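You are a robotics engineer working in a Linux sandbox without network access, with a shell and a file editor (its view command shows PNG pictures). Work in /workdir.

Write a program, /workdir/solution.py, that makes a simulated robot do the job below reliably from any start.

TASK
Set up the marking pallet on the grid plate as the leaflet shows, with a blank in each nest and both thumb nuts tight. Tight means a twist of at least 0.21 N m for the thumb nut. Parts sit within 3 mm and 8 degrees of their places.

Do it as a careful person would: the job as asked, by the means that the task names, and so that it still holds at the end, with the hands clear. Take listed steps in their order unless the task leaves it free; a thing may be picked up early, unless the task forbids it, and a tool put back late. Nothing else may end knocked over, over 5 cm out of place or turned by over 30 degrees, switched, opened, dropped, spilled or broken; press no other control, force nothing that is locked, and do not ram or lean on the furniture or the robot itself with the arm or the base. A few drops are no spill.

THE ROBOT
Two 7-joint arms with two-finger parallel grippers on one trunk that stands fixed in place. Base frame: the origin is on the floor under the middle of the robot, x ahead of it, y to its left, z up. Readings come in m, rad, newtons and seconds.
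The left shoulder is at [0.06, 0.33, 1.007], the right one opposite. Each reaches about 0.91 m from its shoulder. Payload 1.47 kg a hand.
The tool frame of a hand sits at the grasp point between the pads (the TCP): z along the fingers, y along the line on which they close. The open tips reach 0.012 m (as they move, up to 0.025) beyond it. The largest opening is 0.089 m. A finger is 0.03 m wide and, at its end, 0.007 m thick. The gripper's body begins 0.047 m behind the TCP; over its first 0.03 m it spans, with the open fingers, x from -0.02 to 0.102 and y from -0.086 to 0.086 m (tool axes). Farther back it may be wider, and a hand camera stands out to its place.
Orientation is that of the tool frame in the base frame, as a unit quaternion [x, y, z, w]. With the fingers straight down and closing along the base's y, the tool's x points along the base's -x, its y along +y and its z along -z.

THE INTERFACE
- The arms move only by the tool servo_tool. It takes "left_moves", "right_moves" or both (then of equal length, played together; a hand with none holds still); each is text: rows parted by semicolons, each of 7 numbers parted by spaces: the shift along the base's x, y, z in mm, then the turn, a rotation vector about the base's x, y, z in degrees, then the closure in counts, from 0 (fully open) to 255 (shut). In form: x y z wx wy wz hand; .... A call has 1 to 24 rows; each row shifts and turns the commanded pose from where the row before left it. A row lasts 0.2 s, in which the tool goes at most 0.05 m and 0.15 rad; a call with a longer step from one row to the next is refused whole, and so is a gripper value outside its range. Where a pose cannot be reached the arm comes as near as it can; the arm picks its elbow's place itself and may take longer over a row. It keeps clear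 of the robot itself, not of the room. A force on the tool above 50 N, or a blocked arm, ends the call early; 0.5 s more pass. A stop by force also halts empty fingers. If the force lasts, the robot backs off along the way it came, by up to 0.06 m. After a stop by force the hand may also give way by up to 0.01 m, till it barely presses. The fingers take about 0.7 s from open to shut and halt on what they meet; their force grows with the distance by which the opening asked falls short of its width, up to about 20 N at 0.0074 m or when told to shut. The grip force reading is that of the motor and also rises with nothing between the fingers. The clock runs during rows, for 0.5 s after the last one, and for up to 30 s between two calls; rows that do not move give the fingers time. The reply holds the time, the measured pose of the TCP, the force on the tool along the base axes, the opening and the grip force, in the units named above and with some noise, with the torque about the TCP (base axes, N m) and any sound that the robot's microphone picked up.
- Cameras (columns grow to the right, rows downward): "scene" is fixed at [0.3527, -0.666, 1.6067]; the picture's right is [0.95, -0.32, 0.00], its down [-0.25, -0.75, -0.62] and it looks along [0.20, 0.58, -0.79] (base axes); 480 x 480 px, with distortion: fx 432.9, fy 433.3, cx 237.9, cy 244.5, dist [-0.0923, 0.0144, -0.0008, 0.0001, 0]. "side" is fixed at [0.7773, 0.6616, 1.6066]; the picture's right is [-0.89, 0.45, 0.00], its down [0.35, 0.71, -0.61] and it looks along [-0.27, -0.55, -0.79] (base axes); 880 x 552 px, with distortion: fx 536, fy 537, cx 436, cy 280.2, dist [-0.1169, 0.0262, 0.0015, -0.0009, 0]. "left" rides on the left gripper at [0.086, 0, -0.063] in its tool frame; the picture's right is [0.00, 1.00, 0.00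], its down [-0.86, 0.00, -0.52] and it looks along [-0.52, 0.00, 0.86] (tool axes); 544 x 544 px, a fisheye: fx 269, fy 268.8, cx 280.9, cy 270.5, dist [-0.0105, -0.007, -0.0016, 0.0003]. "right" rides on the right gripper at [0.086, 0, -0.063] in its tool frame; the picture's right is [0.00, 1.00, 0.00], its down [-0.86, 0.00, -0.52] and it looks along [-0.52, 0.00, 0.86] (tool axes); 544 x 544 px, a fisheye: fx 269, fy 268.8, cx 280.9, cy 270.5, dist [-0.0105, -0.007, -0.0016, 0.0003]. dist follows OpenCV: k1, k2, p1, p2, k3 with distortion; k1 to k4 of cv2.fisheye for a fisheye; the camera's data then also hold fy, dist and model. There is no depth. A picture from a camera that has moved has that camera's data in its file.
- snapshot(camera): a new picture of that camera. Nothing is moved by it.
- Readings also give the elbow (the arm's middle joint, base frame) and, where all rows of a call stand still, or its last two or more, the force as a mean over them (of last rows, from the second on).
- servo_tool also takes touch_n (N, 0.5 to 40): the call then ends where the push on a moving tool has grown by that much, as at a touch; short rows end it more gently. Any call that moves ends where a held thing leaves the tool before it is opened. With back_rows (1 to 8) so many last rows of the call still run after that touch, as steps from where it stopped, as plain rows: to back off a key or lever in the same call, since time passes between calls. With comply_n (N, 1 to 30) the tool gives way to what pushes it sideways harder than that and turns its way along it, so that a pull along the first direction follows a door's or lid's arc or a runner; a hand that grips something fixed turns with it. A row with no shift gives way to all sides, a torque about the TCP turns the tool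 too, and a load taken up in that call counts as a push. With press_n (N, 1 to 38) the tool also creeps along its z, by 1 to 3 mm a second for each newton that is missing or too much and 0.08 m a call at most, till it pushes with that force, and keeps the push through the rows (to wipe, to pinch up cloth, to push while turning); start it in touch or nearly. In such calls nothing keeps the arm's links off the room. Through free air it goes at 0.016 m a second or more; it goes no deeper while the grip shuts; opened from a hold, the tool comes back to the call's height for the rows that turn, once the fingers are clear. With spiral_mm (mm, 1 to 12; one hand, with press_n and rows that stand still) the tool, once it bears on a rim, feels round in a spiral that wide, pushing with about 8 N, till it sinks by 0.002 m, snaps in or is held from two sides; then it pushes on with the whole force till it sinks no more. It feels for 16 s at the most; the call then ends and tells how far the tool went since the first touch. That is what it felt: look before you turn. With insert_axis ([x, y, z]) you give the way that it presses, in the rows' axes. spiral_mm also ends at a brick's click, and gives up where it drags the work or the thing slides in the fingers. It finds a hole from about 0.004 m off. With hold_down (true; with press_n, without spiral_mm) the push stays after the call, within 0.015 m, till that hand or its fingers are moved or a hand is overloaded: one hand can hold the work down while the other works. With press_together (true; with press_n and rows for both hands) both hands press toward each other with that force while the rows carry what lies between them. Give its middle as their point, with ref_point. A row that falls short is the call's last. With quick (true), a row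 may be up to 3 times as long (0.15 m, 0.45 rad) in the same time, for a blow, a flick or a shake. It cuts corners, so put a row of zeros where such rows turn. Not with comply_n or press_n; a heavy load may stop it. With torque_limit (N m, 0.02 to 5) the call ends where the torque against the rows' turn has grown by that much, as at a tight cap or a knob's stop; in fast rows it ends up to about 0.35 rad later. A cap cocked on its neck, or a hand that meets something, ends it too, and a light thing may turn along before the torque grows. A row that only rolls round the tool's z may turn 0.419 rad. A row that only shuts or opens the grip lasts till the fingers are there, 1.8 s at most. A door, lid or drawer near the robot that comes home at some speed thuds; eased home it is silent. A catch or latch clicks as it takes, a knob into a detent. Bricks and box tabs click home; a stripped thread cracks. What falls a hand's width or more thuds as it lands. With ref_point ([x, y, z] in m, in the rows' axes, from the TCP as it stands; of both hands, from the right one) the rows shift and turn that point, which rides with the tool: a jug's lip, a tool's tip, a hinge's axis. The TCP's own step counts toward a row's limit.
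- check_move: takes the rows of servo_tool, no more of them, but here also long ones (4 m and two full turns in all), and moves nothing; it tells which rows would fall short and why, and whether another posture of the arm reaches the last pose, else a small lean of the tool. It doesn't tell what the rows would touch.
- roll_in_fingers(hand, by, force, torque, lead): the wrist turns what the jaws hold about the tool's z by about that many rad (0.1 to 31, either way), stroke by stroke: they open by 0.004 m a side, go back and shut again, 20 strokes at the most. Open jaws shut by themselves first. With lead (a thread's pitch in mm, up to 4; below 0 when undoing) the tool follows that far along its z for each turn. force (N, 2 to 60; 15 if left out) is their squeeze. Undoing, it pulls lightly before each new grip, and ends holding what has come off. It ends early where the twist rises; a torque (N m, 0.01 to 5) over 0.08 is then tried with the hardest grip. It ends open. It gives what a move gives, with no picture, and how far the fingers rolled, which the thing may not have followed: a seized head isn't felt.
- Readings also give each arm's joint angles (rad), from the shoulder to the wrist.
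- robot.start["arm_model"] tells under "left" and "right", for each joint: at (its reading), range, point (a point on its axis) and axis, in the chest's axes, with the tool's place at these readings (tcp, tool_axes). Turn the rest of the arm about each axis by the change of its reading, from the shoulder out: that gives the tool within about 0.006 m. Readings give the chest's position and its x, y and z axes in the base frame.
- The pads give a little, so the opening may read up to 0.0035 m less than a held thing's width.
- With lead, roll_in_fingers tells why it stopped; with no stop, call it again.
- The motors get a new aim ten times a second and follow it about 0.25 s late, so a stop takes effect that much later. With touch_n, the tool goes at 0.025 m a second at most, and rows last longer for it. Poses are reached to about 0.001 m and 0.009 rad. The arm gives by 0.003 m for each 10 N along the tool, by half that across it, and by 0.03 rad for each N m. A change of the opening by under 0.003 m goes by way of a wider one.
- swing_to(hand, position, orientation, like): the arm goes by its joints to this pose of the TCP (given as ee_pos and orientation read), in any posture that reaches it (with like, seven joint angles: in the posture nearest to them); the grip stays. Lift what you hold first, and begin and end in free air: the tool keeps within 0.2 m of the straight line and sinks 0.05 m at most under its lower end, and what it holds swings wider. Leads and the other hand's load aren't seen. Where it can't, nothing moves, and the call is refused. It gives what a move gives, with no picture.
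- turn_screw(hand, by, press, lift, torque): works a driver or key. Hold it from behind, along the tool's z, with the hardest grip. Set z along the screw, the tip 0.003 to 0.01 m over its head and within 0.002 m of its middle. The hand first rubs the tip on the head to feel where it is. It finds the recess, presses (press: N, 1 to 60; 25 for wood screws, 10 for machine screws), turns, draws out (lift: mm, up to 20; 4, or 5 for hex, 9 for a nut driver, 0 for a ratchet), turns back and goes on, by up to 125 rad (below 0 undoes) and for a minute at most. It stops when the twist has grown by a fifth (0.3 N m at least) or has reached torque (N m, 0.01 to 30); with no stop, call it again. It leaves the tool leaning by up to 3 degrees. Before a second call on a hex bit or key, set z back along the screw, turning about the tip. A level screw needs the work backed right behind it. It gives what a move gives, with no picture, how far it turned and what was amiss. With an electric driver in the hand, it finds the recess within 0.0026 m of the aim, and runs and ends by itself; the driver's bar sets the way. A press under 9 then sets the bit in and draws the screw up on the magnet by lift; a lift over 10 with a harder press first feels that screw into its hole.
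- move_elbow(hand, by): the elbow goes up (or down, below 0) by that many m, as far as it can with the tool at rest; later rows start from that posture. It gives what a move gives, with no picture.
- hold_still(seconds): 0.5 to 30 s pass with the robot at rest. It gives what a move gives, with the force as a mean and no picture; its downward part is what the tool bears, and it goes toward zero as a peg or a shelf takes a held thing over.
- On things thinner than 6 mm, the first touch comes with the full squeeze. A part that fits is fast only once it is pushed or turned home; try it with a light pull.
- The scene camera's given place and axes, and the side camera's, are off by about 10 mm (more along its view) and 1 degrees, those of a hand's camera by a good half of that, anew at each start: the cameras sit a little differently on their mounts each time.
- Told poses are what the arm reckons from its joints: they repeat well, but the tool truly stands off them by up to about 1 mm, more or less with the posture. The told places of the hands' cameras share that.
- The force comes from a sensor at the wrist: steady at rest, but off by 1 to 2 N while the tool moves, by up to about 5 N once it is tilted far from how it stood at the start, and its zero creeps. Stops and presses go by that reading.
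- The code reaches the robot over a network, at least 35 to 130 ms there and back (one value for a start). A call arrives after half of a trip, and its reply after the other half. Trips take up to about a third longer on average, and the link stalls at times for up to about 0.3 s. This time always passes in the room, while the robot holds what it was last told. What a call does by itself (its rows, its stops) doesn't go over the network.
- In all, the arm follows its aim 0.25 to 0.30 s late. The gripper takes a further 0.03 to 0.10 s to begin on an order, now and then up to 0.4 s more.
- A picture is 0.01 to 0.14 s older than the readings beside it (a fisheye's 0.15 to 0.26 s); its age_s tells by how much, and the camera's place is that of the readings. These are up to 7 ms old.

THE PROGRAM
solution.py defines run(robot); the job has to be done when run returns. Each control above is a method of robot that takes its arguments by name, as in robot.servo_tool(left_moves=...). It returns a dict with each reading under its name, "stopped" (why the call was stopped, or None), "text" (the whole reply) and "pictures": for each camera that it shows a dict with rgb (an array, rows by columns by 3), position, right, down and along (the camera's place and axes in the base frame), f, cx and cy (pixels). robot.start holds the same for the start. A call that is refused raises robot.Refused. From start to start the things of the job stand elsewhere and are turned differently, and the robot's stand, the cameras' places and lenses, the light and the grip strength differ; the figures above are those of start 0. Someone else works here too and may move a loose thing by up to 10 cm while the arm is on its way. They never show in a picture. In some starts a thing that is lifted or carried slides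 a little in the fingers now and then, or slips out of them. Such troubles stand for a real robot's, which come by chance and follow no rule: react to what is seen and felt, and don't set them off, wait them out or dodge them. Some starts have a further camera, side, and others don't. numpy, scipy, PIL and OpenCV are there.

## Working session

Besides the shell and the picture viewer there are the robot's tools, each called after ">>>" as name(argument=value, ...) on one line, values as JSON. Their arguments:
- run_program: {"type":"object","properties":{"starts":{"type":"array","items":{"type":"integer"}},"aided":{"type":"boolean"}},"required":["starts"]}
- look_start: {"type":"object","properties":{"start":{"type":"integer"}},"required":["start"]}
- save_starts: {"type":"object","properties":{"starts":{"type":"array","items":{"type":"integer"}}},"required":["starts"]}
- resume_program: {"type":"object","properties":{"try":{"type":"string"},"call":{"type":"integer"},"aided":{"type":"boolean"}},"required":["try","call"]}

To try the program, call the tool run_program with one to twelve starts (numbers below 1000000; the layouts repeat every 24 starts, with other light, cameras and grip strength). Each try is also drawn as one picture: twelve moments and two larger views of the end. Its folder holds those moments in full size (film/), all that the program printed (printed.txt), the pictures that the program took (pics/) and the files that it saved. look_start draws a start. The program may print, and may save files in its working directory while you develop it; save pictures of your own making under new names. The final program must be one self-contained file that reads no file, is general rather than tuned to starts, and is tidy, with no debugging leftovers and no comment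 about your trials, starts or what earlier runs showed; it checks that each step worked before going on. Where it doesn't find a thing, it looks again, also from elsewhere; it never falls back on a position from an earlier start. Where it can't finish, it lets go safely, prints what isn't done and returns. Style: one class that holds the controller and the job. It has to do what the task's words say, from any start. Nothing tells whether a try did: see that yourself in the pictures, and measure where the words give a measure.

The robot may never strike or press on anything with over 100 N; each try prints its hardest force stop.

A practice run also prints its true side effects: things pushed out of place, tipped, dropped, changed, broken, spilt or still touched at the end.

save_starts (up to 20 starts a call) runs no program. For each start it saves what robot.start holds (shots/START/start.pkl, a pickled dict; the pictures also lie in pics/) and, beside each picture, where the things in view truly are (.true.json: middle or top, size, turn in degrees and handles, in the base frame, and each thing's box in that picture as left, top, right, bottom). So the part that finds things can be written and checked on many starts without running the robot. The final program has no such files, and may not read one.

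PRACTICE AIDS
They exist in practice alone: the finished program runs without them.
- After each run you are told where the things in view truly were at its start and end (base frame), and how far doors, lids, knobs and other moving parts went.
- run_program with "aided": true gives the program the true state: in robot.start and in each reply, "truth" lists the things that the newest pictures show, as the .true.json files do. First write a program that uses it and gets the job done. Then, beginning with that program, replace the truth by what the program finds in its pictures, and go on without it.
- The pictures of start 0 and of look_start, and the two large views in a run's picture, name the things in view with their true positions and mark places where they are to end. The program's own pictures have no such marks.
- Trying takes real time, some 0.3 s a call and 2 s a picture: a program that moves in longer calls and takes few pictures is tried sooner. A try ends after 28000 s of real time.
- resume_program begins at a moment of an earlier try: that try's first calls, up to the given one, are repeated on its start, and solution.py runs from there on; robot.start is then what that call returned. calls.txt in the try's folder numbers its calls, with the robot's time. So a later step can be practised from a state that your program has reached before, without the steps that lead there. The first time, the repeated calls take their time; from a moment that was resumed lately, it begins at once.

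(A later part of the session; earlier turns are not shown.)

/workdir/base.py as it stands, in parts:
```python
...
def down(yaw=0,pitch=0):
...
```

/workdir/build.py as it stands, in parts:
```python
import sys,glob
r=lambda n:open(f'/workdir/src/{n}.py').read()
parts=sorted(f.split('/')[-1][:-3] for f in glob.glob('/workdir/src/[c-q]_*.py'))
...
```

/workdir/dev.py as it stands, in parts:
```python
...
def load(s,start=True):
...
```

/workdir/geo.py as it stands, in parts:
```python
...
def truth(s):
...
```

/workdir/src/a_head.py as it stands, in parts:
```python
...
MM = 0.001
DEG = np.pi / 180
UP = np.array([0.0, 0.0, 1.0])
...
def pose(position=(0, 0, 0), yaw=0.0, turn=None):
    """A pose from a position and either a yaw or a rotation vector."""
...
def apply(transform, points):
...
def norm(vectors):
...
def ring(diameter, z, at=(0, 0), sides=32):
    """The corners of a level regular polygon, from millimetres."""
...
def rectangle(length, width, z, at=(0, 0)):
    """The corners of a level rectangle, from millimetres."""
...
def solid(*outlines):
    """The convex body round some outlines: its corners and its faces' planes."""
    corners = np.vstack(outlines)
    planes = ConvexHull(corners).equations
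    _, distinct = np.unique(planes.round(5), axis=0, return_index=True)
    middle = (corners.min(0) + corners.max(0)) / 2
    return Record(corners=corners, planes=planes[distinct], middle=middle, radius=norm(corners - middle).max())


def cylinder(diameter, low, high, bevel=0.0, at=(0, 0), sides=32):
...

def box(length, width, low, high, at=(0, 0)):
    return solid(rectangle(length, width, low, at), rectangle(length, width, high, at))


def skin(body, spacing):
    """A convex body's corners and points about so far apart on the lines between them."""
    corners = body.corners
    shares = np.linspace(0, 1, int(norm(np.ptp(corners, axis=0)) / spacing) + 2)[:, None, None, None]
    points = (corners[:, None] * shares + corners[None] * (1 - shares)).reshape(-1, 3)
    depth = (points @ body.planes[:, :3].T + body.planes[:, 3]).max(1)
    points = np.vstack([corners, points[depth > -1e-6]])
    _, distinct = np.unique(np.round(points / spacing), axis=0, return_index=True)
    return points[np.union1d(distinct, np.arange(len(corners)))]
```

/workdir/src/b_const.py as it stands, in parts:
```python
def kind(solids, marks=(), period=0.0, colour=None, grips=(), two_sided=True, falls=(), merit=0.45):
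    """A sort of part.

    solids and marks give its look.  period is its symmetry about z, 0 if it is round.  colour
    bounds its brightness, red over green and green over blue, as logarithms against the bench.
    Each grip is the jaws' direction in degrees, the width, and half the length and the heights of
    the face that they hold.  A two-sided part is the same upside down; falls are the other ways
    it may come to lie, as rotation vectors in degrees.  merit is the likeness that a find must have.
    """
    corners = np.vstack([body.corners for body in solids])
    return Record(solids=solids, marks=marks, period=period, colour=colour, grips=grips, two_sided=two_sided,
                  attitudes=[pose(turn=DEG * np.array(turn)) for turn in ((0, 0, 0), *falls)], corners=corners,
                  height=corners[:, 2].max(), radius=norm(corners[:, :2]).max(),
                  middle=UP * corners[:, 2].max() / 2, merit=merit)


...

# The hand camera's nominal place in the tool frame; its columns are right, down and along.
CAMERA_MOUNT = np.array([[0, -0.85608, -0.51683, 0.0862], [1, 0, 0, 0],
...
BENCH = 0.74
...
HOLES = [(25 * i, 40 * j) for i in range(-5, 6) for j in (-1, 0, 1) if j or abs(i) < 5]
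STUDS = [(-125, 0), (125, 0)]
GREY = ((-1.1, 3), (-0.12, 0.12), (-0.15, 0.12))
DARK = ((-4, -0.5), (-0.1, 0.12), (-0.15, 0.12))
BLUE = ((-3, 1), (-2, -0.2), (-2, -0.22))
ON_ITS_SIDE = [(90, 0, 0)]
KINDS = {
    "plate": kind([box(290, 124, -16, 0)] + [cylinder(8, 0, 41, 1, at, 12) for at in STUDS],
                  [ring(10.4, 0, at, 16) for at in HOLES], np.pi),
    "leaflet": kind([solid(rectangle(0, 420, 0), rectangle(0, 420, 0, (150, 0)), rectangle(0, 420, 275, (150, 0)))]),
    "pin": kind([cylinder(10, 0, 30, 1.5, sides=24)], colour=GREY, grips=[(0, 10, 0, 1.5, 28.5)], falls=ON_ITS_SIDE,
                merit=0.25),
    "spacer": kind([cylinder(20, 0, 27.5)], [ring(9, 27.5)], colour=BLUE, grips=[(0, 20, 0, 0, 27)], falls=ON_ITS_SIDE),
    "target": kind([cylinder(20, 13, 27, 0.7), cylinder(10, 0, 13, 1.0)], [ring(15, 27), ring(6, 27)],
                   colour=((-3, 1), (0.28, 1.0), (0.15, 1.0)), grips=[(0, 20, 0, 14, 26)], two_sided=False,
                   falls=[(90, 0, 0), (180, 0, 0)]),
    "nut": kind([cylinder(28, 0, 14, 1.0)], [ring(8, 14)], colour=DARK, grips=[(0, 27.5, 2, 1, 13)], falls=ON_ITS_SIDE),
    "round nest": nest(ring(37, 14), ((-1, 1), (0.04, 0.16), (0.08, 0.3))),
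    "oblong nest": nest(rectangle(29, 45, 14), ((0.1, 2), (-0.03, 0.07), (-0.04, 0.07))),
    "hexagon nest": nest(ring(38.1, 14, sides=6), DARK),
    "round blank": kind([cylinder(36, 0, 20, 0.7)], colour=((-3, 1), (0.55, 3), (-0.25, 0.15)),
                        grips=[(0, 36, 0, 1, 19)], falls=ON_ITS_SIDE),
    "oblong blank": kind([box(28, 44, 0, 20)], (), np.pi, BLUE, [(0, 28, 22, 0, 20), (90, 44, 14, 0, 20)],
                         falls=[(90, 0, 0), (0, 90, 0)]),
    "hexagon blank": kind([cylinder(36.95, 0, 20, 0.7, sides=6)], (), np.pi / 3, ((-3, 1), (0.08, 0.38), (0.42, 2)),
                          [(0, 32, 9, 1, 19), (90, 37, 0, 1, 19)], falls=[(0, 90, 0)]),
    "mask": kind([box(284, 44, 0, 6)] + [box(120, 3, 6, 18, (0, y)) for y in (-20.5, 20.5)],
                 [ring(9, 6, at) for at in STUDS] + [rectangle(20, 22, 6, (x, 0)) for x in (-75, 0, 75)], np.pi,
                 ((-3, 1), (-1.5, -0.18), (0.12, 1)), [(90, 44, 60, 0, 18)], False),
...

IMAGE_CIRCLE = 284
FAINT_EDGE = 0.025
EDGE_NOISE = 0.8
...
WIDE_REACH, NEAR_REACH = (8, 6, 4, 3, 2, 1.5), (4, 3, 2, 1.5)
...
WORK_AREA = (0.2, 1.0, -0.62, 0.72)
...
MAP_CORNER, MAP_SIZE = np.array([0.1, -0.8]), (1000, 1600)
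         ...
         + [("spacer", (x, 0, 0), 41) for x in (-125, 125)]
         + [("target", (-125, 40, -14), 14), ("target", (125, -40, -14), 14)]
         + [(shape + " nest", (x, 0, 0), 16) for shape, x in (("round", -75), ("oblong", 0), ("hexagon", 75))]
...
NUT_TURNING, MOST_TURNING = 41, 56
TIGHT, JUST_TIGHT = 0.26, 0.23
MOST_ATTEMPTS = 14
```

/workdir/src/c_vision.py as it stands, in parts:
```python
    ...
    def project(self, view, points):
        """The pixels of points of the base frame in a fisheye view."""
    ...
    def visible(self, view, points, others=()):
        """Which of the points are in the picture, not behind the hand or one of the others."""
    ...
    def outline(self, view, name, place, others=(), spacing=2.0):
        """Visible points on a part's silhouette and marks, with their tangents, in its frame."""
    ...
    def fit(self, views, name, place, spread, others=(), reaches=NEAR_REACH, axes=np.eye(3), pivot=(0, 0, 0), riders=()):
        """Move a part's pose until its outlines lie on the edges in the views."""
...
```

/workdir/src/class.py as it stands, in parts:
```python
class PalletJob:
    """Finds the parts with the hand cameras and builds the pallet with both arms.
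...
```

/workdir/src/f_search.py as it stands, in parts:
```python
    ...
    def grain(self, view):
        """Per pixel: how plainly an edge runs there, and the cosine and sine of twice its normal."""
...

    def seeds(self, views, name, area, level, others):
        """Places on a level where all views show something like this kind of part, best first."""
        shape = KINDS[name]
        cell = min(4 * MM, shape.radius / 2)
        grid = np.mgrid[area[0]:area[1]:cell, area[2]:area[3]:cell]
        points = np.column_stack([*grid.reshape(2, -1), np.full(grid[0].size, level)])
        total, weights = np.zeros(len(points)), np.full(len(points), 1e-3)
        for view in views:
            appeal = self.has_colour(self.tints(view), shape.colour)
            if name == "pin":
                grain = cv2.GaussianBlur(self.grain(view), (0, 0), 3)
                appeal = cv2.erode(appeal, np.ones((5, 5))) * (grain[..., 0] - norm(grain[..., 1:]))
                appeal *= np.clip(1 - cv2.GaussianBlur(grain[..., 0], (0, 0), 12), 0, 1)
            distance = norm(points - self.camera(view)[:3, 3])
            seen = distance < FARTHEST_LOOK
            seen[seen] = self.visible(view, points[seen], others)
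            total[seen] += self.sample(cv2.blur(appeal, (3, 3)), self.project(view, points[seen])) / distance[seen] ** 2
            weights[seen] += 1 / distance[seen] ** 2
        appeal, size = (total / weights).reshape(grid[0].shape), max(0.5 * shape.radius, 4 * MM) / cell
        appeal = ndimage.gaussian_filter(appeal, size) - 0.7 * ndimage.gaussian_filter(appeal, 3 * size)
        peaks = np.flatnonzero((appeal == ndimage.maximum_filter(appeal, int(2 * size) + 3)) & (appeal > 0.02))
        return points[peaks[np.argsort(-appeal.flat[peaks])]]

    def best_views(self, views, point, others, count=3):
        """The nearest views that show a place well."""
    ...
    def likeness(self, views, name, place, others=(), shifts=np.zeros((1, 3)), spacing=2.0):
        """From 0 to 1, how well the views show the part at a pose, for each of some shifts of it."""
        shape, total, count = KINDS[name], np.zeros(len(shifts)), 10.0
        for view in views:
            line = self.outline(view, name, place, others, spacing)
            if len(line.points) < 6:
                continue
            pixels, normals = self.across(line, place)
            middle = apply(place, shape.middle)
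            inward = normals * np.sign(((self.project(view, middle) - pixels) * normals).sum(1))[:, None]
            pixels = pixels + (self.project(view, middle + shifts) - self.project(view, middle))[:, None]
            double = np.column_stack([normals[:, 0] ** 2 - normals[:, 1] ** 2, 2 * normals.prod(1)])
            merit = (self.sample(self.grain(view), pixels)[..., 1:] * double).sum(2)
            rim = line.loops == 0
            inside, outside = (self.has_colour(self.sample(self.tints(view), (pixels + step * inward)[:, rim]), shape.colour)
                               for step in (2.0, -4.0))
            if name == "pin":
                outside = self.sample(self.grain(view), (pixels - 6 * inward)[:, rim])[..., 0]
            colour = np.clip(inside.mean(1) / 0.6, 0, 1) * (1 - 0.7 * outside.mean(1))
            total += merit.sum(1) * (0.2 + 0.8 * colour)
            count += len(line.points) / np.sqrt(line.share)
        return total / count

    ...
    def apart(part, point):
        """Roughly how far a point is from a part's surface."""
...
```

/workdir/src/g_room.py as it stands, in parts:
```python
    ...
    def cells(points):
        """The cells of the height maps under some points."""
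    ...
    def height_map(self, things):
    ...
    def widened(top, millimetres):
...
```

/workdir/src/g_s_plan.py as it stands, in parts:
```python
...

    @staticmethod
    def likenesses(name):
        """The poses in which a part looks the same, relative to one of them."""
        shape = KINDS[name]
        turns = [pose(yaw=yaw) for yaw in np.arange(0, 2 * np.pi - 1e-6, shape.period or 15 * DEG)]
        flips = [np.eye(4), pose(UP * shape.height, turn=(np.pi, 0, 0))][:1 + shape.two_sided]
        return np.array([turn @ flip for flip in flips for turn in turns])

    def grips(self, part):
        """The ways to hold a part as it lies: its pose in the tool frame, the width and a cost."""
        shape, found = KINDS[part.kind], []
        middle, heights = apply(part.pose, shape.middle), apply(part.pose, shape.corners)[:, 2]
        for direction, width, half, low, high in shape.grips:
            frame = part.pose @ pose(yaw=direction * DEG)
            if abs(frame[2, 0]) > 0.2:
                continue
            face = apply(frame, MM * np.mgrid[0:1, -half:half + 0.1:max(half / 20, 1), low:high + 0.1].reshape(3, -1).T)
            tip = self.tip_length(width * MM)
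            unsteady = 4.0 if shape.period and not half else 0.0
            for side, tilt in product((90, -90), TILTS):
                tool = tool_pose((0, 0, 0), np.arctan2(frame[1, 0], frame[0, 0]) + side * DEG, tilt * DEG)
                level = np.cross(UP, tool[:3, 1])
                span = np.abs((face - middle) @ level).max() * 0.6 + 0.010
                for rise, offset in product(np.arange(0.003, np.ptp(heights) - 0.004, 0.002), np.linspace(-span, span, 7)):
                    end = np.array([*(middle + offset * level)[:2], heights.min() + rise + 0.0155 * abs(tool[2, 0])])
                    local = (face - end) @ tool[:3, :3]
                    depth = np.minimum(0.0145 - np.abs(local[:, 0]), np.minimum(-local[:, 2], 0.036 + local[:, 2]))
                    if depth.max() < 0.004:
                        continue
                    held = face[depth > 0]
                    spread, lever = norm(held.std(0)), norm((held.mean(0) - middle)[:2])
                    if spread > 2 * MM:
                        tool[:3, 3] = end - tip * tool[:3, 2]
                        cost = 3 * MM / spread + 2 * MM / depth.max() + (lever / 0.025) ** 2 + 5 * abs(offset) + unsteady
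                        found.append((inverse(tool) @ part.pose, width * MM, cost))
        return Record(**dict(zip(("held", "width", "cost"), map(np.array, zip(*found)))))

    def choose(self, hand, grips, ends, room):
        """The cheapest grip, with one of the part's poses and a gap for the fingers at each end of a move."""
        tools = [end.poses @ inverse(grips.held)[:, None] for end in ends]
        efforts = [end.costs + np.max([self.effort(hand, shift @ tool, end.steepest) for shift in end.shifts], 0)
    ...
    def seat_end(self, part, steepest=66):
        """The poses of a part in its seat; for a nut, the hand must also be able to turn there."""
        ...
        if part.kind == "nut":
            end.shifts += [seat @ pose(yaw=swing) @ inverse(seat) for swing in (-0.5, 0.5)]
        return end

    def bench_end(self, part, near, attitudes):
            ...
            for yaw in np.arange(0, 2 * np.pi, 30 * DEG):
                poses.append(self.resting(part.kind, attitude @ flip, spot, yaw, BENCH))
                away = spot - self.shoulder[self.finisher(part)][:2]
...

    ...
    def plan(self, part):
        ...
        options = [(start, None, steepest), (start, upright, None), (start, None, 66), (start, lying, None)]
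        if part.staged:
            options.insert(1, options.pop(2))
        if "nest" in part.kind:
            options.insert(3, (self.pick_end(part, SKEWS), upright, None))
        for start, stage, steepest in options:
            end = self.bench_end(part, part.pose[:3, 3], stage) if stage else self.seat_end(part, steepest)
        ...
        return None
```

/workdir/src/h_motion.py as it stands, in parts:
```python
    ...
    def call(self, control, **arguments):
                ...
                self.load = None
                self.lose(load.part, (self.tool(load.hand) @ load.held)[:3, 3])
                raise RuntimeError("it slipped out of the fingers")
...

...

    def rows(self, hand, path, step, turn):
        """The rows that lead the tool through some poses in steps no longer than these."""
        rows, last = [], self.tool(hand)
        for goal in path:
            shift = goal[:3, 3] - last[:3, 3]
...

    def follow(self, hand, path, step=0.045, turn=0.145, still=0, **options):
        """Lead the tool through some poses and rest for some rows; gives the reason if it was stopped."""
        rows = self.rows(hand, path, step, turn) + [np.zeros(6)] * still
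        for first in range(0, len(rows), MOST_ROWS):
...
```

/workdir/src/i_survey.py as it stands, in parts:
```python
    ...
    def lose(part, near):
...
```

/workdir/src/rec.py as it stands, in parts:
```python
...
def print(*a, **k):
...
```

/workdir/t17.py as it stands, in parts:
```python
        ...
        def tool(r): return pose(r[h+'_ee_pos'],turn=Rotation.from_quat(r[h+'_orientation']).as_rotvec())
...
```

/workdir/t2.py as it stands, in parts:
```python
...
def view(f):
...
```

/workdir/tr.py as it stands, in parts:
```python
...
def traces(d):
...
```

```bash
cd /workdir && cp -r src src_bak1 && python - <<'E'
import re
def sub(path,old,new,count=1):
    s=open(path).read(); assert old in s,(path,old[:50]); open(path,'w').write(s.replace(old,new,count))
def between(path,a,b,new):
    s=open(path).read(); i=s.index(a); j=s.index(b,i) if b else len(s); open(path,'w').write(s[:i]+new+s[j:])
A='src/a_head.py'
sub(A,'''    corners = np.vstack(outlines)
    planes''','''    corners = np.array(list(dict.fromkeys(map(tuple, np.vstack(outlines)))))
    planes''')
between(A,'def box(','def skin(','''def box(length, width, low, high, at=(0, 0), bevel=0.0):
    narrow = length - 2 * bevel, width - 2 * bevel
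    return solid(rectangle(*narrow, low, at), rectangle(length, width, low + bevel, at),
                 rectangle(length, width, high - bevel, at), rectangle(*narrow, high, at))


''')
between(A,'def kind(',None,'''def kind(solids, marks=(), period=0.0, colour=None, grips=(), two_sided=True, falls=(), leans=(), merit=0.45):
    """A sort of part.

    solids and marks give its look.  period is its symmetry about z, 0 if it is round.  colour
    bounds its brightness, red over green and green over blue, as logarithms against the bench.
    Each grip is the jaws' direction in degrees, the width, and half the length and the heights of
    the face that they hold.  A two-sided part is the same upside down.  falls are the other ways
    it may lie on the flat and leans those on uneven ground, each a tilt about x after a spin about
    z in degrees.  merit is the likeness that a find must have.
    """
    def attitudes(angles):
        return [pose(turn=(tilt * DEG, 0, 0)) @ pose(yaw=spin * DEG) for tilt, spin in angles]

    corners = np.vstack([body.corners for body in solids])
    height, radius = corners[:, 2].max(), norm(corners[:, :2]).max()
    return Record(solids=solids, marks=marks, period=period, colour=colour, grips=grips, two_sided=two_sided,
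                  attitudes=attitudes([(0, 0), *falls]), leans=attitudes(leans), merit=merit, corners=corners,
                  skin=np.vstack([skin(body, max(4 * MM, radius / 14)) for body in solids]),
                  height=height, radius=radius, middle=UP * height / 2)


def round_part(solids, marks, colour, grip, merit=0.45):
    return kind(solids, marks, 0.0, colour, [grip], True, [(90, 0)], product((22, 45, 68), [0]), merit)


def nest(pocket, colour):
    return kind([box(50, 104, 0, 14)], [ring(11, 14, (0, -40)), ring(11, 14, (0, 40)), pocket], np.pi, colour,
                [(0, 50, 52, 0, 14)], False, [(90, 0), (180, 0)], product((12, 25), (0, 90)))


''')
B='src/b_const.py'
between(B,'ON_ITS_SIDE =','\nIMAGE_CIRCLE','''KINDS = {
    "plate": kind([box(290, 124, -16, 0)] + [cylinder(8, 0, 41, 1, at, 12) for at in STUDS],
                  [ring(10.4, 0, at, 16) for at in HOLES], np.pi),
    "leaflet": kind([solid(rectangle(0, 420, 0), rectangle(0, 420, 0, (150, 0)), rectangle(0, 420, 275, (150, 0)))]),
    "pin": round_part([cylinder(10, 0, 30, 1.5, sides=24)], [], GREY, (0, 10, 0, 1.5, 28.5), 0.25),
    "spacer": round_part([cylinder(20, 0, 27.5)], [ring(9, 27.5)], BLUE, (0, 20, 0, 0, 27)),
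    "target": kind([cylinder(20, 13, 27, 0.7), cylinder(10, 0, 13, 1.0)], [ring(15, 27), ring(6, 27)], 0.0, ORANGE,
                   [(0, 20, 0, 14, 26)], False, [(90, 0), (68, 0), (180, 0)], product((22, 45, 115, 145), [0])),
    "nut": round_part([cylinder(28, 0, 14, 1.0)], [ring(8, 14)], DARK, (0, 27.5, 2, 1, 13)),
    "round nest": nest(ring(37, 14), BEIGE),
    "oblong nest": nest(rectangle(29, 45, 14), WHITE),
    "hexagon nest": nest(ring(38.1, 14, sides=6), DARK),
    "round blank": round_part([cylinder(36, 0, 20, 0.7)], [], RED, (0, 36, 0, 1, 19)),
    "oblong blank": kind([box(28, 44, 0, 20, bevel=0.7)], [], np.pi, BLUE, [(0, 28, 21, 1, 19), (90, 44, 13, 1, 19)],
                         True, [(90, 0), (90, 90)], product((22, 45, 68), (0, 45, 90, 135))),
    "hexagon blank": kind([cylinder(36.95, 0, 20, 0.7, sides=6)], [], np.pi / 3, YELLOW,
                          [(0, 32, 9, 1, 19), (90, 37, 0, 1, 19)], True, [(90, 90)], product((22, 45, 68), (0, 90))),
    "mask": kind([box(284, 44, 0, 6)] + [box(120, 3, 6, 18, (0, y)) for y in (-20.5, 20.5)],
                 [ring(9, 6, at) for at in STUDS] + [rectangle(20, 22, 6, (x, 0)) for x in (-75, 0, 75)], np.pi,
                 GREEN, [(90, 44, 60, 0, 18)], False, [], [(6, 90), (25, 0)]),
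}
''')
sub(B,'''BLUE = ((-3, 1), (-2, -0.2), (-2, -0.22))
''','''WHITE = ((0.1, 2), (-0.03, 0.07), (-0.04, 0.07))
BEIGE = ((-1, 1), (0.04, 0.16), (0.08, 0.3))
RED = ((-3, 1), (0.55, 3), (-0.25, 0.15))
ORANGE = ((-3, 1), (0.28, 1.0), (0.15, 1.0))
YELLOW = ((-3, 1), (0.08, 0.38), (0.42, 2))
GREEN = ((-3, 1), (-1.5, -0.18), (0.12, 1))
BLUE = ((-3, 1), (-2, -0.2), (-2, -0.22))
''')
sub(B,'[("target", (-125, 40, -14), 14), ("target", (125, -40, -14), 14)]','[("target", (-125, 40, -13), 13), ("target", (125, -40, -13), 13)]')
sub(B,'TIGHT, JUST_TIGHT = 0.26, 0.23','SNUG, JUST_TIGHT, TIGHT = 0.08, 0.235, 0.28')
F='src/f_search.py'
between(F,'    def seeds(','        for view in views:\n            appeal','''    def blank_out(self, view):
        """Wipe the edges of everything known from a view's grain, so that they can't pass for something else."""
        known, things = np.zeros(view.image.shape[:2], np.uint8), self.things(self.leaflet)
        for thing in things:
            points = [self.outline(view, thing.kind, thing.pose).points]
            for body in KINDS[thing.kind].solids:
                lid = body.corners[body.corners[:, 2] > body.corners[:, 2].max() - 1e-6]
                points.append(np.linspace(lid, np.roll(lid, 1, 0), 1200 // len(lid) ** 2 * 4).reshape(-1, 3))
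            points = apply(thing.pose, np.vstack(points))
            columns, rows = self.project(view, points[self.visible(view, points, things)]).round().astype(int).T
            known[rows, columns] = 1
        self.grain(view)[self.widened(known, 3) > 0] = 0

    def seeds(self, views, name, area, levels, others):
        """Places on a height map where all views show something like this kind of part, best first."""
        shape = KINDS[name]
        cell = min(4 * MM, shape.radius / 2)
        grid = np.mgrid[area[0]:area[1]:cell, area[2]:area[3]:cell]
        spots = grid.reshape(2, -1).T
        points = np.column_stack([spots, levels[self.cells(spots)]])
        total, weights = np.zeros(len(points)), np.full(len(points), 1e-3)
''')
sub(F,'rim = line.loops == 0','rim = line.loops == line.loops[0]')
between(F,'    @staticmethod\n    def resting(','    @staticmethod\n    def apart(','''    @staticmethod
    def resting(name, attitude, spot, yaw):
        """The pose of a part that lies on the bench in some attitude with its middle over a spot."""
        turned = pose(yaw=yaw) @ attitude
        middle = apply(turned, KINDS[name].middle)
        return pose([*(spot[:2] - middle[:2]), BENCH - apply(turned, KINDS[name].corners)[:, 2].min()]) @ turned

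    def refine(self, views, name, place, others, reaches=NEAR_REACH, tumbled=False):
        """Fit a part that rests on something level, or a tumbled one that doesn't, and judge the result."""
        shape = KINDS[name]
        turns = 0.06 if shape.period or abs(place[2, 2]) < 0.99 else 0
        spread = [4 * MM, 4 * MM, 2 * MM, 0.1, 0.1, 0.1] if tumbled else [4 * MM, 4 * MM, 0, 0, 0, turns]
        place = self.fit(views, name, place, spread, others, reaches, pivot=shape.middle).pose
        merit = self.likeness(views, name, place, others)[0] * (0.9 if tumbled else 1)
        return Record(kind=name, pose=place, merit=merit, tumbled=tumbled)

    def guesses(self, name, seed, ground):
        """How a part may rest near a seed: poses, their shifts and whether it leans.

        Without a height map of the ground it stands upright on the bench.
        """
        shape, fallen = KINDS[name], ground is not None
        span = max(0.02, 0.5 * shape.radius) if fallen else max(0.012, 0.4 * shape.radius)
        step = max(1.5 * MM, span / 12)
        shifts = np.mgrid[-span:span:step, -span:span:step, 0:1].reshape(3, -1).T
        ways = [(attitude, False) for attitude in shape.attitudes[:None if fallen else 1]]
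        if fallen and np.ptp(ground[self.cells(seed + shifts * (1 + shape.radius / span))]) > 3 * MM:
            ways += [(attitude, True) for attitude in shape.leans]
        for attitude, tumbled in ways:
            symmetric = shape.two_sided and not tumbled
            period = shape.period if abs(attitude[2, 2]) > 0.999 else np.pi if symmetric else 2 * np.pi
            for yaw in np.arange(0, period + 1e-6, min(0.2, 0.006 / shape.radius) * (1 + tumbled)):
                place, rests = self.resting(name, attitude, seed, yaw), shifts
                if fallen:
                    points = apply(place, shape.skin)
                    rests = shifts + UP * (ground[self.cells(points + shifts[:, None])] - points[:, 2]).max(1)[:, None]
                yield place, rests, tumbled

    def search(self, views, name, others, area=WORK_AREA, fallen=False, tries=8):
        """Everything that looks like this kind of part in an area, best first; if fallen, however it lies."""
        shape, found, top = KINDS[name], [], self.height_map(others)
        level = 0.027 if name == "pin" and not fallen else min(0.7 * shape.height, 1.4 * shape.radius, 0.016)
        if fallen:
            ground = cv2.erode(top, np.ones((4, 4)))
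            seeds = self.seeds(views, name, area, cv2.morphologyEx(top, cv2.MORPH_OPEN, np.ones((15, 15))) + level, others)
        else:
            ground, seeds = None, self.seeds(views, name, area, np.full(MAP_SIZE, BENCH + level), others)
            seeds = seeds[top[self.cells(seeds)] < BENCH + 3 * MM]
        for seed in seeds[:tries]:
            near = [part for part in others if self.apart(part, seed) < 0.1 + shape.radius]
            chosen, ranked = self.best_views(views, seed, near), []
            for place, shifts, tumbled in self.guesses(name, seed, ground):
                merits = self.likeness(chosen[:2], name, place, near, shifts, 4.0)
                ranked.append((merits.max(), pose(shifts[merits.argmax()]) @ place, tumbled))
            ranked.sort(key=lambda guess: -guess[0])
            best = [guess for guess in ranked if not guess[2]][:3] + [guess for guess in ranked if guess[2]][:4]
            parts = [self.refine(chosen, name, place, near, tumbled=tumbled) for merit, place, tumbled in best if merit > 0.08]
            found += sorted(parts, key=lambda part: -part.merit)[:1]
        found.sort(key=lambda part: -part.merit)
        return [part for index, part in enumerate(found)
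                if all(self.apart(rival, apply(part.pose, shape.middle)) > 2 * MM for rival in found[:index])]

''')
sub('src/g_s_plan.py','spot, yaw, BENCH))','spot, yaw))')
E
python t18.py
```

```text
Traceback (most recent call last):
  File "<stdin>", line 17, in <module>
  File "<stdin>", line 5, in between
ValueError: substring not found
Traceback (most recent call last):
  File "/workdir/t18.py", line 17, in <module>
    for a in [('017_start20',475,487,'hexagon blank',(.613,-.074)),('017_start6',690,712,'nut',(.59,.15)),('017_start9',232,239,'pin',(.6,-.38)),('017_start2',187,202,'pin',(.684,-.152)),('017_start21',162,177,'pin',(.606,-.139)),('016_start3',575,589,'nut',(.579,-.064))]: ims+=test(*a)
                                                                                                                                                                                                                                                                                       ~~~~^^^^
  File "/workdir/t18.py", line 10, in test
    for v in V: J.blank_out(v)
                ^^^^^^^^^^^
AttributeError: 'PalletJob' object has no attribute 'blank_out'
```

```bash
cd /workdir && cat > ed.py <<'E'
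def sub(path,old,new,count=1):
    path='/workdir/src/'+path+'.py'
    s=open(path).read()
    if old not in s: print('!! MISSING',path,repr(old[:60])); return
    open(path,'w').write(s.replace(old,new,count))
def between(path,a,b,new):
    path='/workdir/src/'+path+'.py'
    s=open(path).read()
    if a not in s or (b and b not in s[s.index(a):]): print('!! MISSING',path,repr(a[:50]),repr(b and b[:50])); return
    i=s.index(a); j=s.index(b,i) if b else len(s); open(path,'w').write(s[:i]+new+s[j:])
E
python - <<'E'
from ed import *
B='b_const'
between(B,'def kind(',"# The hand camera's nominal",'''def kind(solids, marks=(), period=0.0, colour=None, grips=(), two_sided=True, falls=(), leans=(), merit=0.45):
    """A sort of part.

    solids and marks give its look.  period is its symmetry about z, 0 if it is round.  colour
    bounds its brightness, red over green and green over blue, as logarithms against the bench.
    Each grip is the jaws' direction in degrees, the width, and half the length and the heights of
    the face that they hold.  A two-sided part is the same upside down.  falls are the other ways
    it may lie on the flat and leans those on uneven ground, each a tilt about x after a spin about
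    z in degrees.  merit is the likeness that a find must have.
    """
    def attitudes(angles):
        return [pose(turn=(tilt * DEG, 0, 0)) @ pose(yaw=spin * DEG) for tilt, spin in angles]

    corners = np.vstack([body.corners for body in solids])
    height, radius = corners[:, 2].max(), norm(corners[:, :2]).max()
    return Record(solids=solids, marks=marks, period=period, colour=colour, grips=grips, two_sided=two_sided,
                  attitudes=attitudes([(0, 0), *falls]), leans=attitudes(leans), merit=merit, corners=corners,
                  skin=np.vstack([skin(body, max(4 * MM, radius / 14)) for body in solids]),
                  height=height, radius=radius, middle=UP * height / 2)


def round_part(solids, marks, colour, grip, merit=0.45):
    return kind(solids, marks, 0.0, colour, [grip], True, [(90, 0)], product((22, 45, 68), [0]), merit)


def nest(pocket, colour):
    return kind([box(50, 104, 0, 14)], [ring(11, 14, (0, -40)), ring(11, 14, (0, 40)), pocket], np.pi, colour,
                [(0, 50, 52, 0, 14)], False, [(90, 0), (180, 0)], product((12, 25), (0, 90)))


''')
between(B,'ON_ITS_SIDE =','\nIMAGE_CIRCLE','''KINDS = {
    "plate": kind([box(290, 124, -16, 0)] + [cylinder(8, 0, 41, 1, at, 12) for at in STUDS],
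                  [ring(10.4, 0, at, 16) for at in HOLES], np.pi),
    "leaflet": kind([solid(rectangle(0, 420, 0), rectangle(0, 420, 0, (150, 0)), rectangle(0, 420, 275, (150, 0)))]),
    "pin": round_part([cylinder(10, 0, 30, 1.5, sides=24)], [], GREY, (0, 10, 0, 1.5, 28.5), 0.25),
    "spacer": round_part([cylinder(20, 0, 27.5)], [ring(9, 27.5)], BLUE, (0, 20, 0, 0, 27)),
    "target": kind([cylinder(20, 13, 27, 0.7), cylinder(10, 0, 13, 1.0)], [ring(15, 27), ring(6, 27)], 0.0, ORANGE,
                   [(0, 20, 0, 14, 26)], False, [(90, 0), (68, 0), (180, 0)], product((22, 45, 115, 145), [0])),
    "nut": round_part([cylinder(28, 0, 14, 1.0)], [ring(8, 14)], DARK, (0, 27.5, 2, 1, 13)),
    "round nest": nest(ring(37, 14), BEIGE),
    "oblong nest": nest(rectangle(29, 45, 14), WHITE),
    "hexagon nest": nest(ring(38.1, 14, sides=6), DARK),
    "round blank": round_part([cylinder(36, 0, 20, 0.7)], [], RED, (0, 36, 0, 1, 19)),
    "oblong blank": kind([box(28, 44, 0, 20, bevel=0.7)], [], np.pi, BLUE, [(0, 28, 21, 1, 19), (90, 44, 13, 1, 19)],
                         True, [(90, 0), (90, 90)], product((22, 45, 68), (0, 45, 90, 135))),
    "hexagon blank": kind([cylinder(36.95, 0, 20, 0.7, sides=6)], [], np.pi / 3, YELLOW,
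                          [(0, 32, 9, 1, 19), (90, 37, 0, 1, 19)], True, [(90, 90)], product((22, 45, 68), (0, 90))),
    "mask": kind([box(284, 44, 0, 6)] + [box(120, 3, 6, 18, (0, y)) for y in (-20.5, 20.5)],
                 [ring(9, 6, at) for at in STUDS] + [rectangle(20, 22, 6, (x, 0)) for x in (-75, 0, 75)], np.pi,
                 GREEN, [(90, 44, 60, 0, 18)], False, [], [(6, 90), (25, 0)]),
}
''')
sub(B,'''BLUE = ((-3, 1), (-2, -0.2), (-2, -0.22))
''','''WHITE = ((0.1, 2), (-0.03, 0.07), (-0.04, 0.07))
BEIGE = ((-1, 1), (0.04, 0.16), (0.08, 0.3))
RED = ((-3, 1), (0.55, 3), (-0.25, 0.15))
ORANGE = ((-3, 1), (0.28, 1.0), (0.15, 1.0))
YELLOW = ((-3, 1), (0.08, 0.38), (0.42, 2))
GREEN = ((-3, 1), (-1.5, -0.18), (0.12, 1))
BLUE = ((-3, 1), (-2, -0.2), (-2, -0.22))
''')
sub(B,'[("target", (-125, 40, -14), 14), ("target", (125, -40, -14), 14)]','[("target", (-125, 40, -13), 13), ("target", (125, -40, -13), 13)]')
sub(B,'TIGHT, JUST_TIGHT = 0.26, 0.23','SNUG, JUST_TIGHT, TIGHT = 0.08, 0.235, 0.28')
F='f_search'
between(F,'    def seeds(','        for view in views:\n            appeal','''    def blank_out(self, view):
        """Wipe the edges of everything known from a view's grain, so that they can't pass for something else."""
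        known, things = np.zeros(view.image.shape[:2], np.uint8), self.things(self.leaflet)
        for thing in things:
            points = [self.outline(view, thing.kind, thing.pose).points]
            for body in KINDS[thing.kind].solids:
                lid = body.corners[body.corners[:, 2] > body.corners[:, 2].max() - 1e-6]
                points.append(np.linspace(lid, np.roll(lid, 1, 0), 1200 // len(lid) ** 2 * 4).reshape(-1, 3))
            points = apply(thing.pose, np.vstack(points))
            columns, rows = self.project(view, points[self.visible(view, points, things)]).round().astype(int).T
            known[rows, columns] = 1
        self.grain(view)[self.widened(known, 3) > 0] = 0

    def seeds(self, views, name, area, levels, others):
        """Places on a height map where all views show something like this kind of part, best first."""
        shape = KINDS[name]
        cell = min(4 * MM, shape.radius / 2)
        grid = np.mgrid[area[0]:area[1]:cell, area[2]:area[3]:cell]
        spots = grid.reshape(2, -1).T
        points = np.column_stack([spots, levels[self.cells(spots)]])
        total, weights = np.zeros(len(points)), np.full(len(points), 1e-3)
''')
sub(F,'rim = line.loops == 0','rim = line.loops == line.loops[0]')
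between(F,'    @staticmethod\n    def resting(','    @staticmethod\n    def apart(','''    @staticmethod
    def resting(name, attitude, spot, yaw):
        """The pose of a part that lies on the bench in some attitude with its middle over a spot."""
        turned = pose(yaw=yaw) @ attitude
        middle = apply(turned, KINDS[name].middle)
        return pose([*(spot[:2] - middle[:2]), BENCH - apply(turned, KINDS[name].corners)[:, 2].min()]) @ turned

    def refine(self, views, name, place, others, reaches=NEAR_REACH, tumbled=False):
        """Fit a part that rests on something level, or a tumbled one that doesn't, and judge the result."""
        shape = KINDS[name]
        turns = 0.06 if shape.period or abs(place[2, 2]) < 0.99 else 0
        spread = [4 * MM, 4 * MM, 2 * MM, 0.1, 0.1, 0.1] if tumbled else [4 * MM, 4 * MM, 0, 0, 0, turns]
        place = self.fit(views, name, place, spread, others, reaches, pivot=shape.middle).pose
        merit = self.likeness(views, name, place, others)[0] * (0.9 if tumbled else 1)
        return Record(kind=name, pose=place, merit=merit, tumbled=tumbled)

    def guesses(self, name, seed, ground):
        """How a part may rest near a seed: poses, their shifts and whether it leans.

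        Without a height map of the ground it stands upright on the bench.
        """
        shape, fallen = KINDS[name], ground is not None
        span = max(0.02, 0.5 * shape.radius) if fallen else max(0.012, 0.4 * shape.radius)
        step = max(1.5 * MM, span / 12)
        shifts = np.mgrid[-span:span:step, -span:span:step, 0:1].reshape(3, -1).T
        ways = [(attitude, False) for attitude in shape.attitudes[:None if fallen else 1]]
        if fallen and np.ptp(ground[self.cells(seed + shifts * (1 + shape.radius / span))]) > 3 * MM:
            ways += [(attitude, True) for attitude in shape.leans]
        for attitude, tumbled in ways:
            symmetric = shape.two_sided and not tumbled
            period = shape.period if abs(attitude[2, 2]) > 0.999 else np.pi if symmetric else 2 * np.pi
            for yaw in np.arange(0, period + 1e-6, min(0.2, 0.006 / shape.radius) * (1 + tumbled)):
                place, rests = self.resting(name, attitude, seed, yaw), shifts
                if fallen:
                    points = apply(place, shape.skin)
                    rests = shifts + UP * (ground[self.cells(points + shifts[:, None])] - points[:, 2]).max(1)[:, None]
                yield place, rests, tumbled

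    def search(self, views, name, others, area=WORK_AREA, fallen=False, tries=8):
        """Everything that looks like this kind of part in an area, best first; if fallen, however it lies."""
        shape, found, top = KINDS[name], [], self.height_map(others)
        level = 0.027 if name == "pin" and not fallen else min(0.7 * shape.height, 1.4 * shape.radius, 0.016)
        if fallen:
            ground = cv2.erode(top, np.ones((4, 4)))
            seeds = self.seeds(views, name, area, cv2.morphologyEx(top, cv2.MORPH_OPEN, np.ones((15, 15))) + level, others)
        else:
            ground, seeds = None, self.seeds(views, name, area, np.full(MAP_SIZE, BENCH + level), others)
            seeds = seeds[top[self.cells(seeds)] < BENCH + 3 * MM]
        for seed in seeds[:tries]:
            near = [part for part in others if self.apart(part, seed) < 0.1 + shape.radius]
            chosen, ranked = self.best_views(views, seed, near), []
            for place, shifts, tumbled in self.guesses(name, seed, ground):
                merits = self.likeness(chosen[:2], name, place, near, shifts, 4.0)
                ranked.append((merits.max(), pose(shifts[merits.argmax()]) @ place, tumbled))
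            ranked.sort(key=lambda guess: -guess[0])
            best = [guess for guess in ranked if not guess[2]][:3] + [guess for guess in ranked if guess[2]][:4]
            parts = [self.refine(chosen, name, place, near, tumbled=tumbled) for merit, place, tumbled in best if merit > 0.08]
            found += sorted(parts, key=lambda part: -part.merit)[:1]
        found.sort(key=lambda part: -part.merit)
        return [part for index, part in enumerate(found)
                if all(self.apart(rival, apply(part.pose, shape.middle)) > 2 * MM for rival in found[:index])]

''')
sub('g_s_plan','spot, yaw, BENCH))','spot, yaw))')
E
time python t18.py
```

```text
017_start20 3 1.0 [(np.float64(0.5), True, [623.0, -33.0, 779.0], 53), (np.float64(0.09), False, [526.0, -239.0, 756.0], 90)]
017_start6 1 1.3 [(np.float64(0.2), False, [628.0, 181.0, 754.0], 90), (np.float64(0.19), False, [578.0, 174.0, 766.0], 90)]
017_start9 2 4.6 [(np.float64(0.43), False, [578.0, -428.0, 745.0], 90), (np.float64(0.3), False, [717.0, -526.0, 745.0], 90), (np.float64(0.29), False, [602.0, -242.0, 745.0], 90)]
017_start2 3 6.3 [(np.float64(0.4), False, [580.0, -269.0, 755.0], 0), (np.float64(0.31), False, [685.0, -152.0, 755.0], 0), (np.float64(0.31), False, [819.0, -215.0, 773.0], 90)]
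017_start21 3 6.8 [(np.float64(0.34), False, [458.0, -134.0, 755.0], 0), (np.float64(0.27), False, [505.0, -191.0, 745.0], 90), (np.float64(0.27), True, [768.0, -198.0, 752.0], 71)]
016_start3 3 0.8 [(np.float64(0.69), False, [602.0, -142.0, 747.0], 0)]
real	0m30.855s
user	0m30.011s
sys	0m1.680s
```

View /workdir/v/a.png

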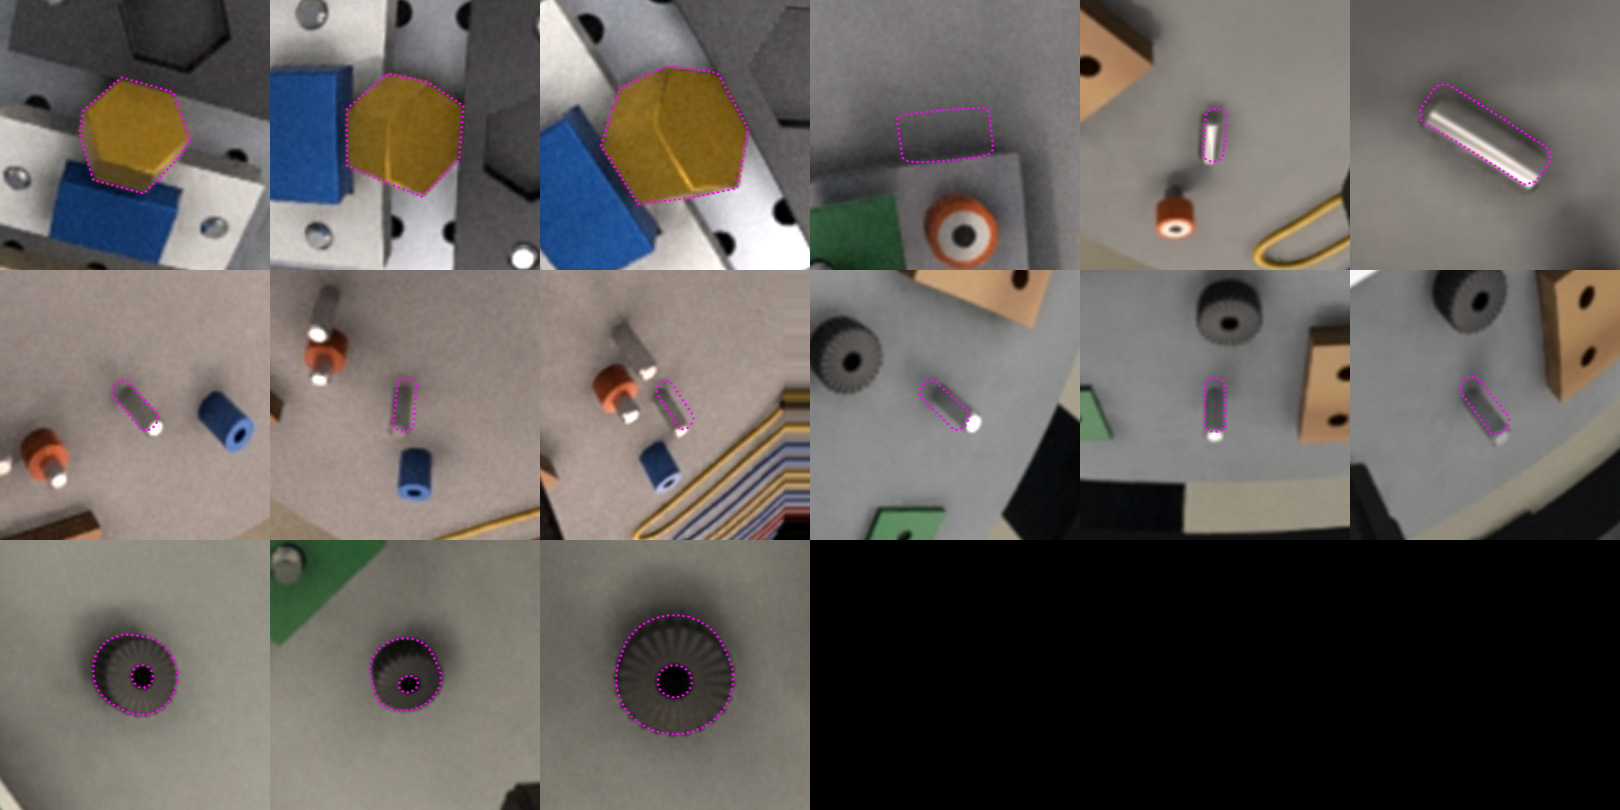

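```bash
cd /workdir && grep -n -A14 "^ *6[5-9][0-9] " runs/017_start6/notes.txt | tail -32 | cut -c1-170
```

```text
219: 652   see nut [-1.1  0.2] 0.0 merit 0.42
220-nut: it is not where it was.
221: 664   candidate [741.  -69.5 747. ] up 1.0 0.54 0.49
222: 664 PICK nut right tilt/twist [  0.  158.7] cost 7.5 gap 0.016  at [740.8 -69.5 740. ]
223: 672   see nut [0.9 0.1] 0.0 merit 0.49
224: 678   shut 27.9 miss [-0.4  1.1  0.4] grip 28.1
225: 683 PUT nut tilt/twist [  0.  108.4] gap 0.007 joints [ 0.6  1.1  0.4  0.7 -0.4  1.4 -1.8]
226: 683   held [  1.5   0.2 -60.1   0. ] doubt [0.3 0.1 7.6 0. ] support 0.78 92 merit 0.67
227: 683   plate [ 2.  -3.  -2.7  6.9] support 0.63 1081
228: 687   touch [0.5 0.  9.7]
229: 687   range -0.4 0.2 rolling False
230: 689   stroke 0.4 [2.7 3.4 9.4] F [-0.6  0.1  1.4] M 0.0 o 0.0279  
231-nut: it slipped out of the fingers.
232-A view was left out: the arm fell short (None).
233- 708   plate [-1.5  3.3  0.3 -3.9] support 0.69 1549
234- 708   seat nut [0.6 0.  0. ] support 0.32 124 merit -0.03
235-Giving up: it was not found.
236-Not done: nut, nut
237-END 968.5
```

```bash
cd /workdir && ls shots | tr '\n' ' '; cat > t19.py <<'E'
from tr import *
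import pickle,os
if not os.path.exists('t19.pkl'):
    D=[]
    for d in sorted(glob.glob('runs/017*')):
        s=int(d.split('start')[1]); J,T=traces(d)
        P=np.array([t['centre'][:2] for t in truth(s) if t['name']=='locating pin'])
        for t in T:
            if t.tag=='see' and t.kind=='pin' and len(P):
                prior=min((x for x in t.things if x.kind=='pin'),key=lambda x:norm(x.pose[:3,3]-t.place[:3,3]))
                k=norm(P-prior.pose[:2,3]).argmin()
                if norm(P[k]-prior.pose[:2,3])<0.006 and prior.pose[2,2]>.99:
                    D.append((s,t.t,J.mount,vars(t.view),prior.pose,[(x.kind,x.pose) for x in t.things if x is not prior],P[k]))
    pickle.dump(D,open('t19.pkl','wb'))
D=pickle.load(open('t19.pkl','rb')); J=PalletJob(); print(len(D))
E0=np.array([d[4][:2,3]-d[6] for d in D])/MM; print('survey',np.percentile(norm(E0),[50,90,100]))
for label,marks in (('none',[]),('9',[ring(9,29.5,sides=24)]),('7',[ring(7,30,sides=24)]),('10',[ring(10,28.5,sides=24)])):
    KINDS['pin'].marks=marks; R=[]
    for s,t,m,v,prior,th,true in D:
        J.mount=m; v=Record(**v); others=[Record(kind=k,pose=p) for k,p in th if norm(p[:3,3]-prior[:3,3])<.2]
        f=max((J.refine([v],'pin',prior,others,r) for r in (WIDE_REACH,NEAR_REACH)),key=lambda f:f.merit)
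        away=[J.refine([v],'pin',pose(o)@prior,others,WIDE_REACH).merit for o in ((.02,0,0),(0,.02,0),(0,-.02,0))]
        R.append([*(f.pose[:2,3]-true)/MM,f.merit,np.median(away)])
    R=np.array(R); print(label,'err',np.percentile(norm(R[:,:2]),[50,90,97,100]),'mean',R[:,:2].mean(0),'merit',np.percentile(R[:,2],[0,5,25,50]),'away',np.percentile(R[:,3],[50,90,100]))
E
time python t19.py
```

```text
0 1 10 1003 11 12 13 14 15 16 17 18 19 2 20 21 22 23 24 25 3 4 48 5 6 7 8 9 83
survey [0.71 1.77 2.5 ]
none err [0.9  1.6  2.09 3.02] mean [ 0.62 -0.19] merit [0.09 0.16 0.21 0.34] away [0.02 0.04 0.09]
9 err [0.96 1.72 2.16 2.82] mean [ 0.73 -0.22] merit [0.13 0.16 0.26 0.37] away [0.02 0.04 0.09]
7 err [0.7  1.3  2.12 2.9 ] mean [ 0.39 -0.17] merit [0.12 0.15 0.24 0.39] away [0.01 0.04 0.09]
10 err [0.87 1.76 2.3  2.74] mean [ 0.6  -0.19] merit [0.13 0.18 0.24 0.36] away [0.01 0.04 0.1 ]
real	0m50.917s
user	0m49.540s
sys	0m2.107s
```

```bash
cd /workdir && python - <<'E'
from ed import *
sub('b_const','round_part([cylinder(10, 0, 30, 1.5, sides=24)], [], GREY','round_part([cylinder(10, 0, 30, 1.5, sides=24)], [ring(7, 30)], GREY')
# ---- planning
P='g_s_plan'
sub(P,'''    def grips(self, part):
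''','''    def levelled(self, name, place):
        """The pose nearest to this one in which the jaws can close on a part level."""
        shape = KINDS[name]
        ways = [(alike, (alike @ pose(yaw=grip[0] * DEG))[:3, 0], grip[2] > 0)
                for alike in place @ self.likenesses(name) for grip in shape.grips]
        place, jaws, _ = min(ways, key=lambda way: abs(way[1][2]) - 0.25 * way[2])
        middle = apply(place, shape.middle)
        return pose(middle, turn=np.cross(UP, jaws) * np.arcsin(jaws[2]) / norm(jaws[:2])) @ pose(-middle) @ place

    def grips(self, part):
''')
sub(P,'''        for direction, width, half, low, high in shape.grips:
            frame''','''        lowest, least_depth = (3 * MM, 4 * MM) if np.ptp(heights) > 0.012 else (1.7 * MM, 1.4 * MM)
        for direction, width, half, low, high in shape.grips:
            frame''')
sub(P,'''product(np.arange(0.003, np.ptp(heights) - 0.004, 0.002), np.linspace(-span, span, 7)):''','''product(np.arange(lowest, np.ptp(heights) - 0.004, 0.002), offsets):''')
sub(P,'''                span = np.abs((face - middle) @ level).max() * 0.6 + 0.010
''','''                offsets = (np.abs((face - middle) @ level).max() * 0.6 + 0.010) * np.linspace(-1, 1, 7 if lowest > 2 * MM else 25)
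''')
sub(P,'if depth.max() < 0.004:','if depth.max() < least_depth:')
sub(P,'if spread > 2 * MM:','if spread > least_depth / 2:')
sub(P,'''        return Record(**dict(zip(("held", "width", "cost"), map(np.array, zip(*found)))))''','''        if not found:
            raise LookupError("it lies so that the jaws can't take it")
        return Record(**dict(zip(("held", "width", "cost"), map(np.array, zip(*found)))))''')
sub(P,'for swing in (-0.5, 0.5)]','for swing in (-0.9, 0.9)]')
sub(P,'''        if part.staged:
            options.insert(1, options.pop(2))
''','''        if part.staged:
            options.insert(1, options.pop(2))
        if part.tumbled:
            options = [option for option in options if option[1]]
''')
# ---- motion
M='h_motion'
sub(M,'self.lose(load.part, (self.tool(load.hand) @ load.held)[:3, 3])','self.lose(load.part, (self.tool(load.hand) @ load.held)[:3, 3], load.origin)')
sub(M,'''    def rows(self, hand, path, step, turn):
        """The rows that lead the tool through some poses in steps no longer than these."""
        rows, last = [], self.tool(hand)
''','''    def rows(self, hand, path, step, turn, start=None):
        """The rows that lead the tool through some poses in steps no longer than these."""
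        rows, last = [], self.tool(hand) if start is None else start
''')
sub(M,'still=0, **options):','still=0, start=None, **options):')
sub(M,'rows = self.rows(hand, path, step, turn) +','rows = self.rows(hand, path, step, turn, start) +')
E
python lg.py 017_start4:600:612 2>/dev/null | head -8 | cut -c1-220; cat lg.py
```

```text
== 017_start4
360 604 24 cmd [ 0.4  0.1 -0.1] got [ 0.2  0.1 -0.2] at [662.4 313.9 825.9] F [ 0.7  0.3 -1.8] o 27.5 torque=0.26 
361 605 1 cmd [ 0. -0. -0.] got [0. 0. 0.] at [662.4 313.9 825.9] F [ 1.1 -0.1 -2.6] o 27.5 torque=0.26 
362 607 2 cmd [0. 0. 0.] got [ 0.1 -0.2  0.8] at [662.5 313.7 826.7] F [0.2 0.3 0.2] o 35.5 
363 609 4 cmd [-0.3  0.2 -0.7] got [-1.1  0.5 -1.1] at [661.4 314.2 825.6] F [-0.2  0.1 -0.1] o 35.5 
364 610 2 cmd [0. 0. 0.] got [0.8 0.  0.5] at [662.2 314.2 826.1] F [ 0.7  0.2 -0.1] o 27.2 
import sys
from geo import *
np.set_printoptions(suppress=True,precision=1,linewidth=200)
def show(d,lo,hi):
    L=readlog(glob.glob('runs/'+d)[0]); last={}
    for i,(n,kw,r,t) in enumerate(L):
        if 'time_s' not in r or 'left_ee_pos' not in r: continue
        for h in('left','right'):
            p=np.array(r[h+'_ee_pos'])*1000
            if h+'_moves' in kw and n=='servo_tool' and lo<=r['time_s']<=hi:
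                R=np.array([x.split() for x in kw[h+'_moves'].split(';')],float)
                print(i,round(r['time_s']),len(R),'cmd',R[:,:3].sum(0),'got',p-last[h],'at',p,'F',np.array(r[h+'_wrist_force']),'o',round(r[h+'_opening']*1000,1),*[f'{k[:6]}={v}' for k,v in kw.items() if 'moves' not in k and 'axis' not in k],(r['stopped'] or '').split('hand): ')[-1][:30])
            last[h]=p
for a in sys.argv[1:]:
    d,lo,hi=a.split(':'); print('==',d); show(d,float(lo),float(hi))
```

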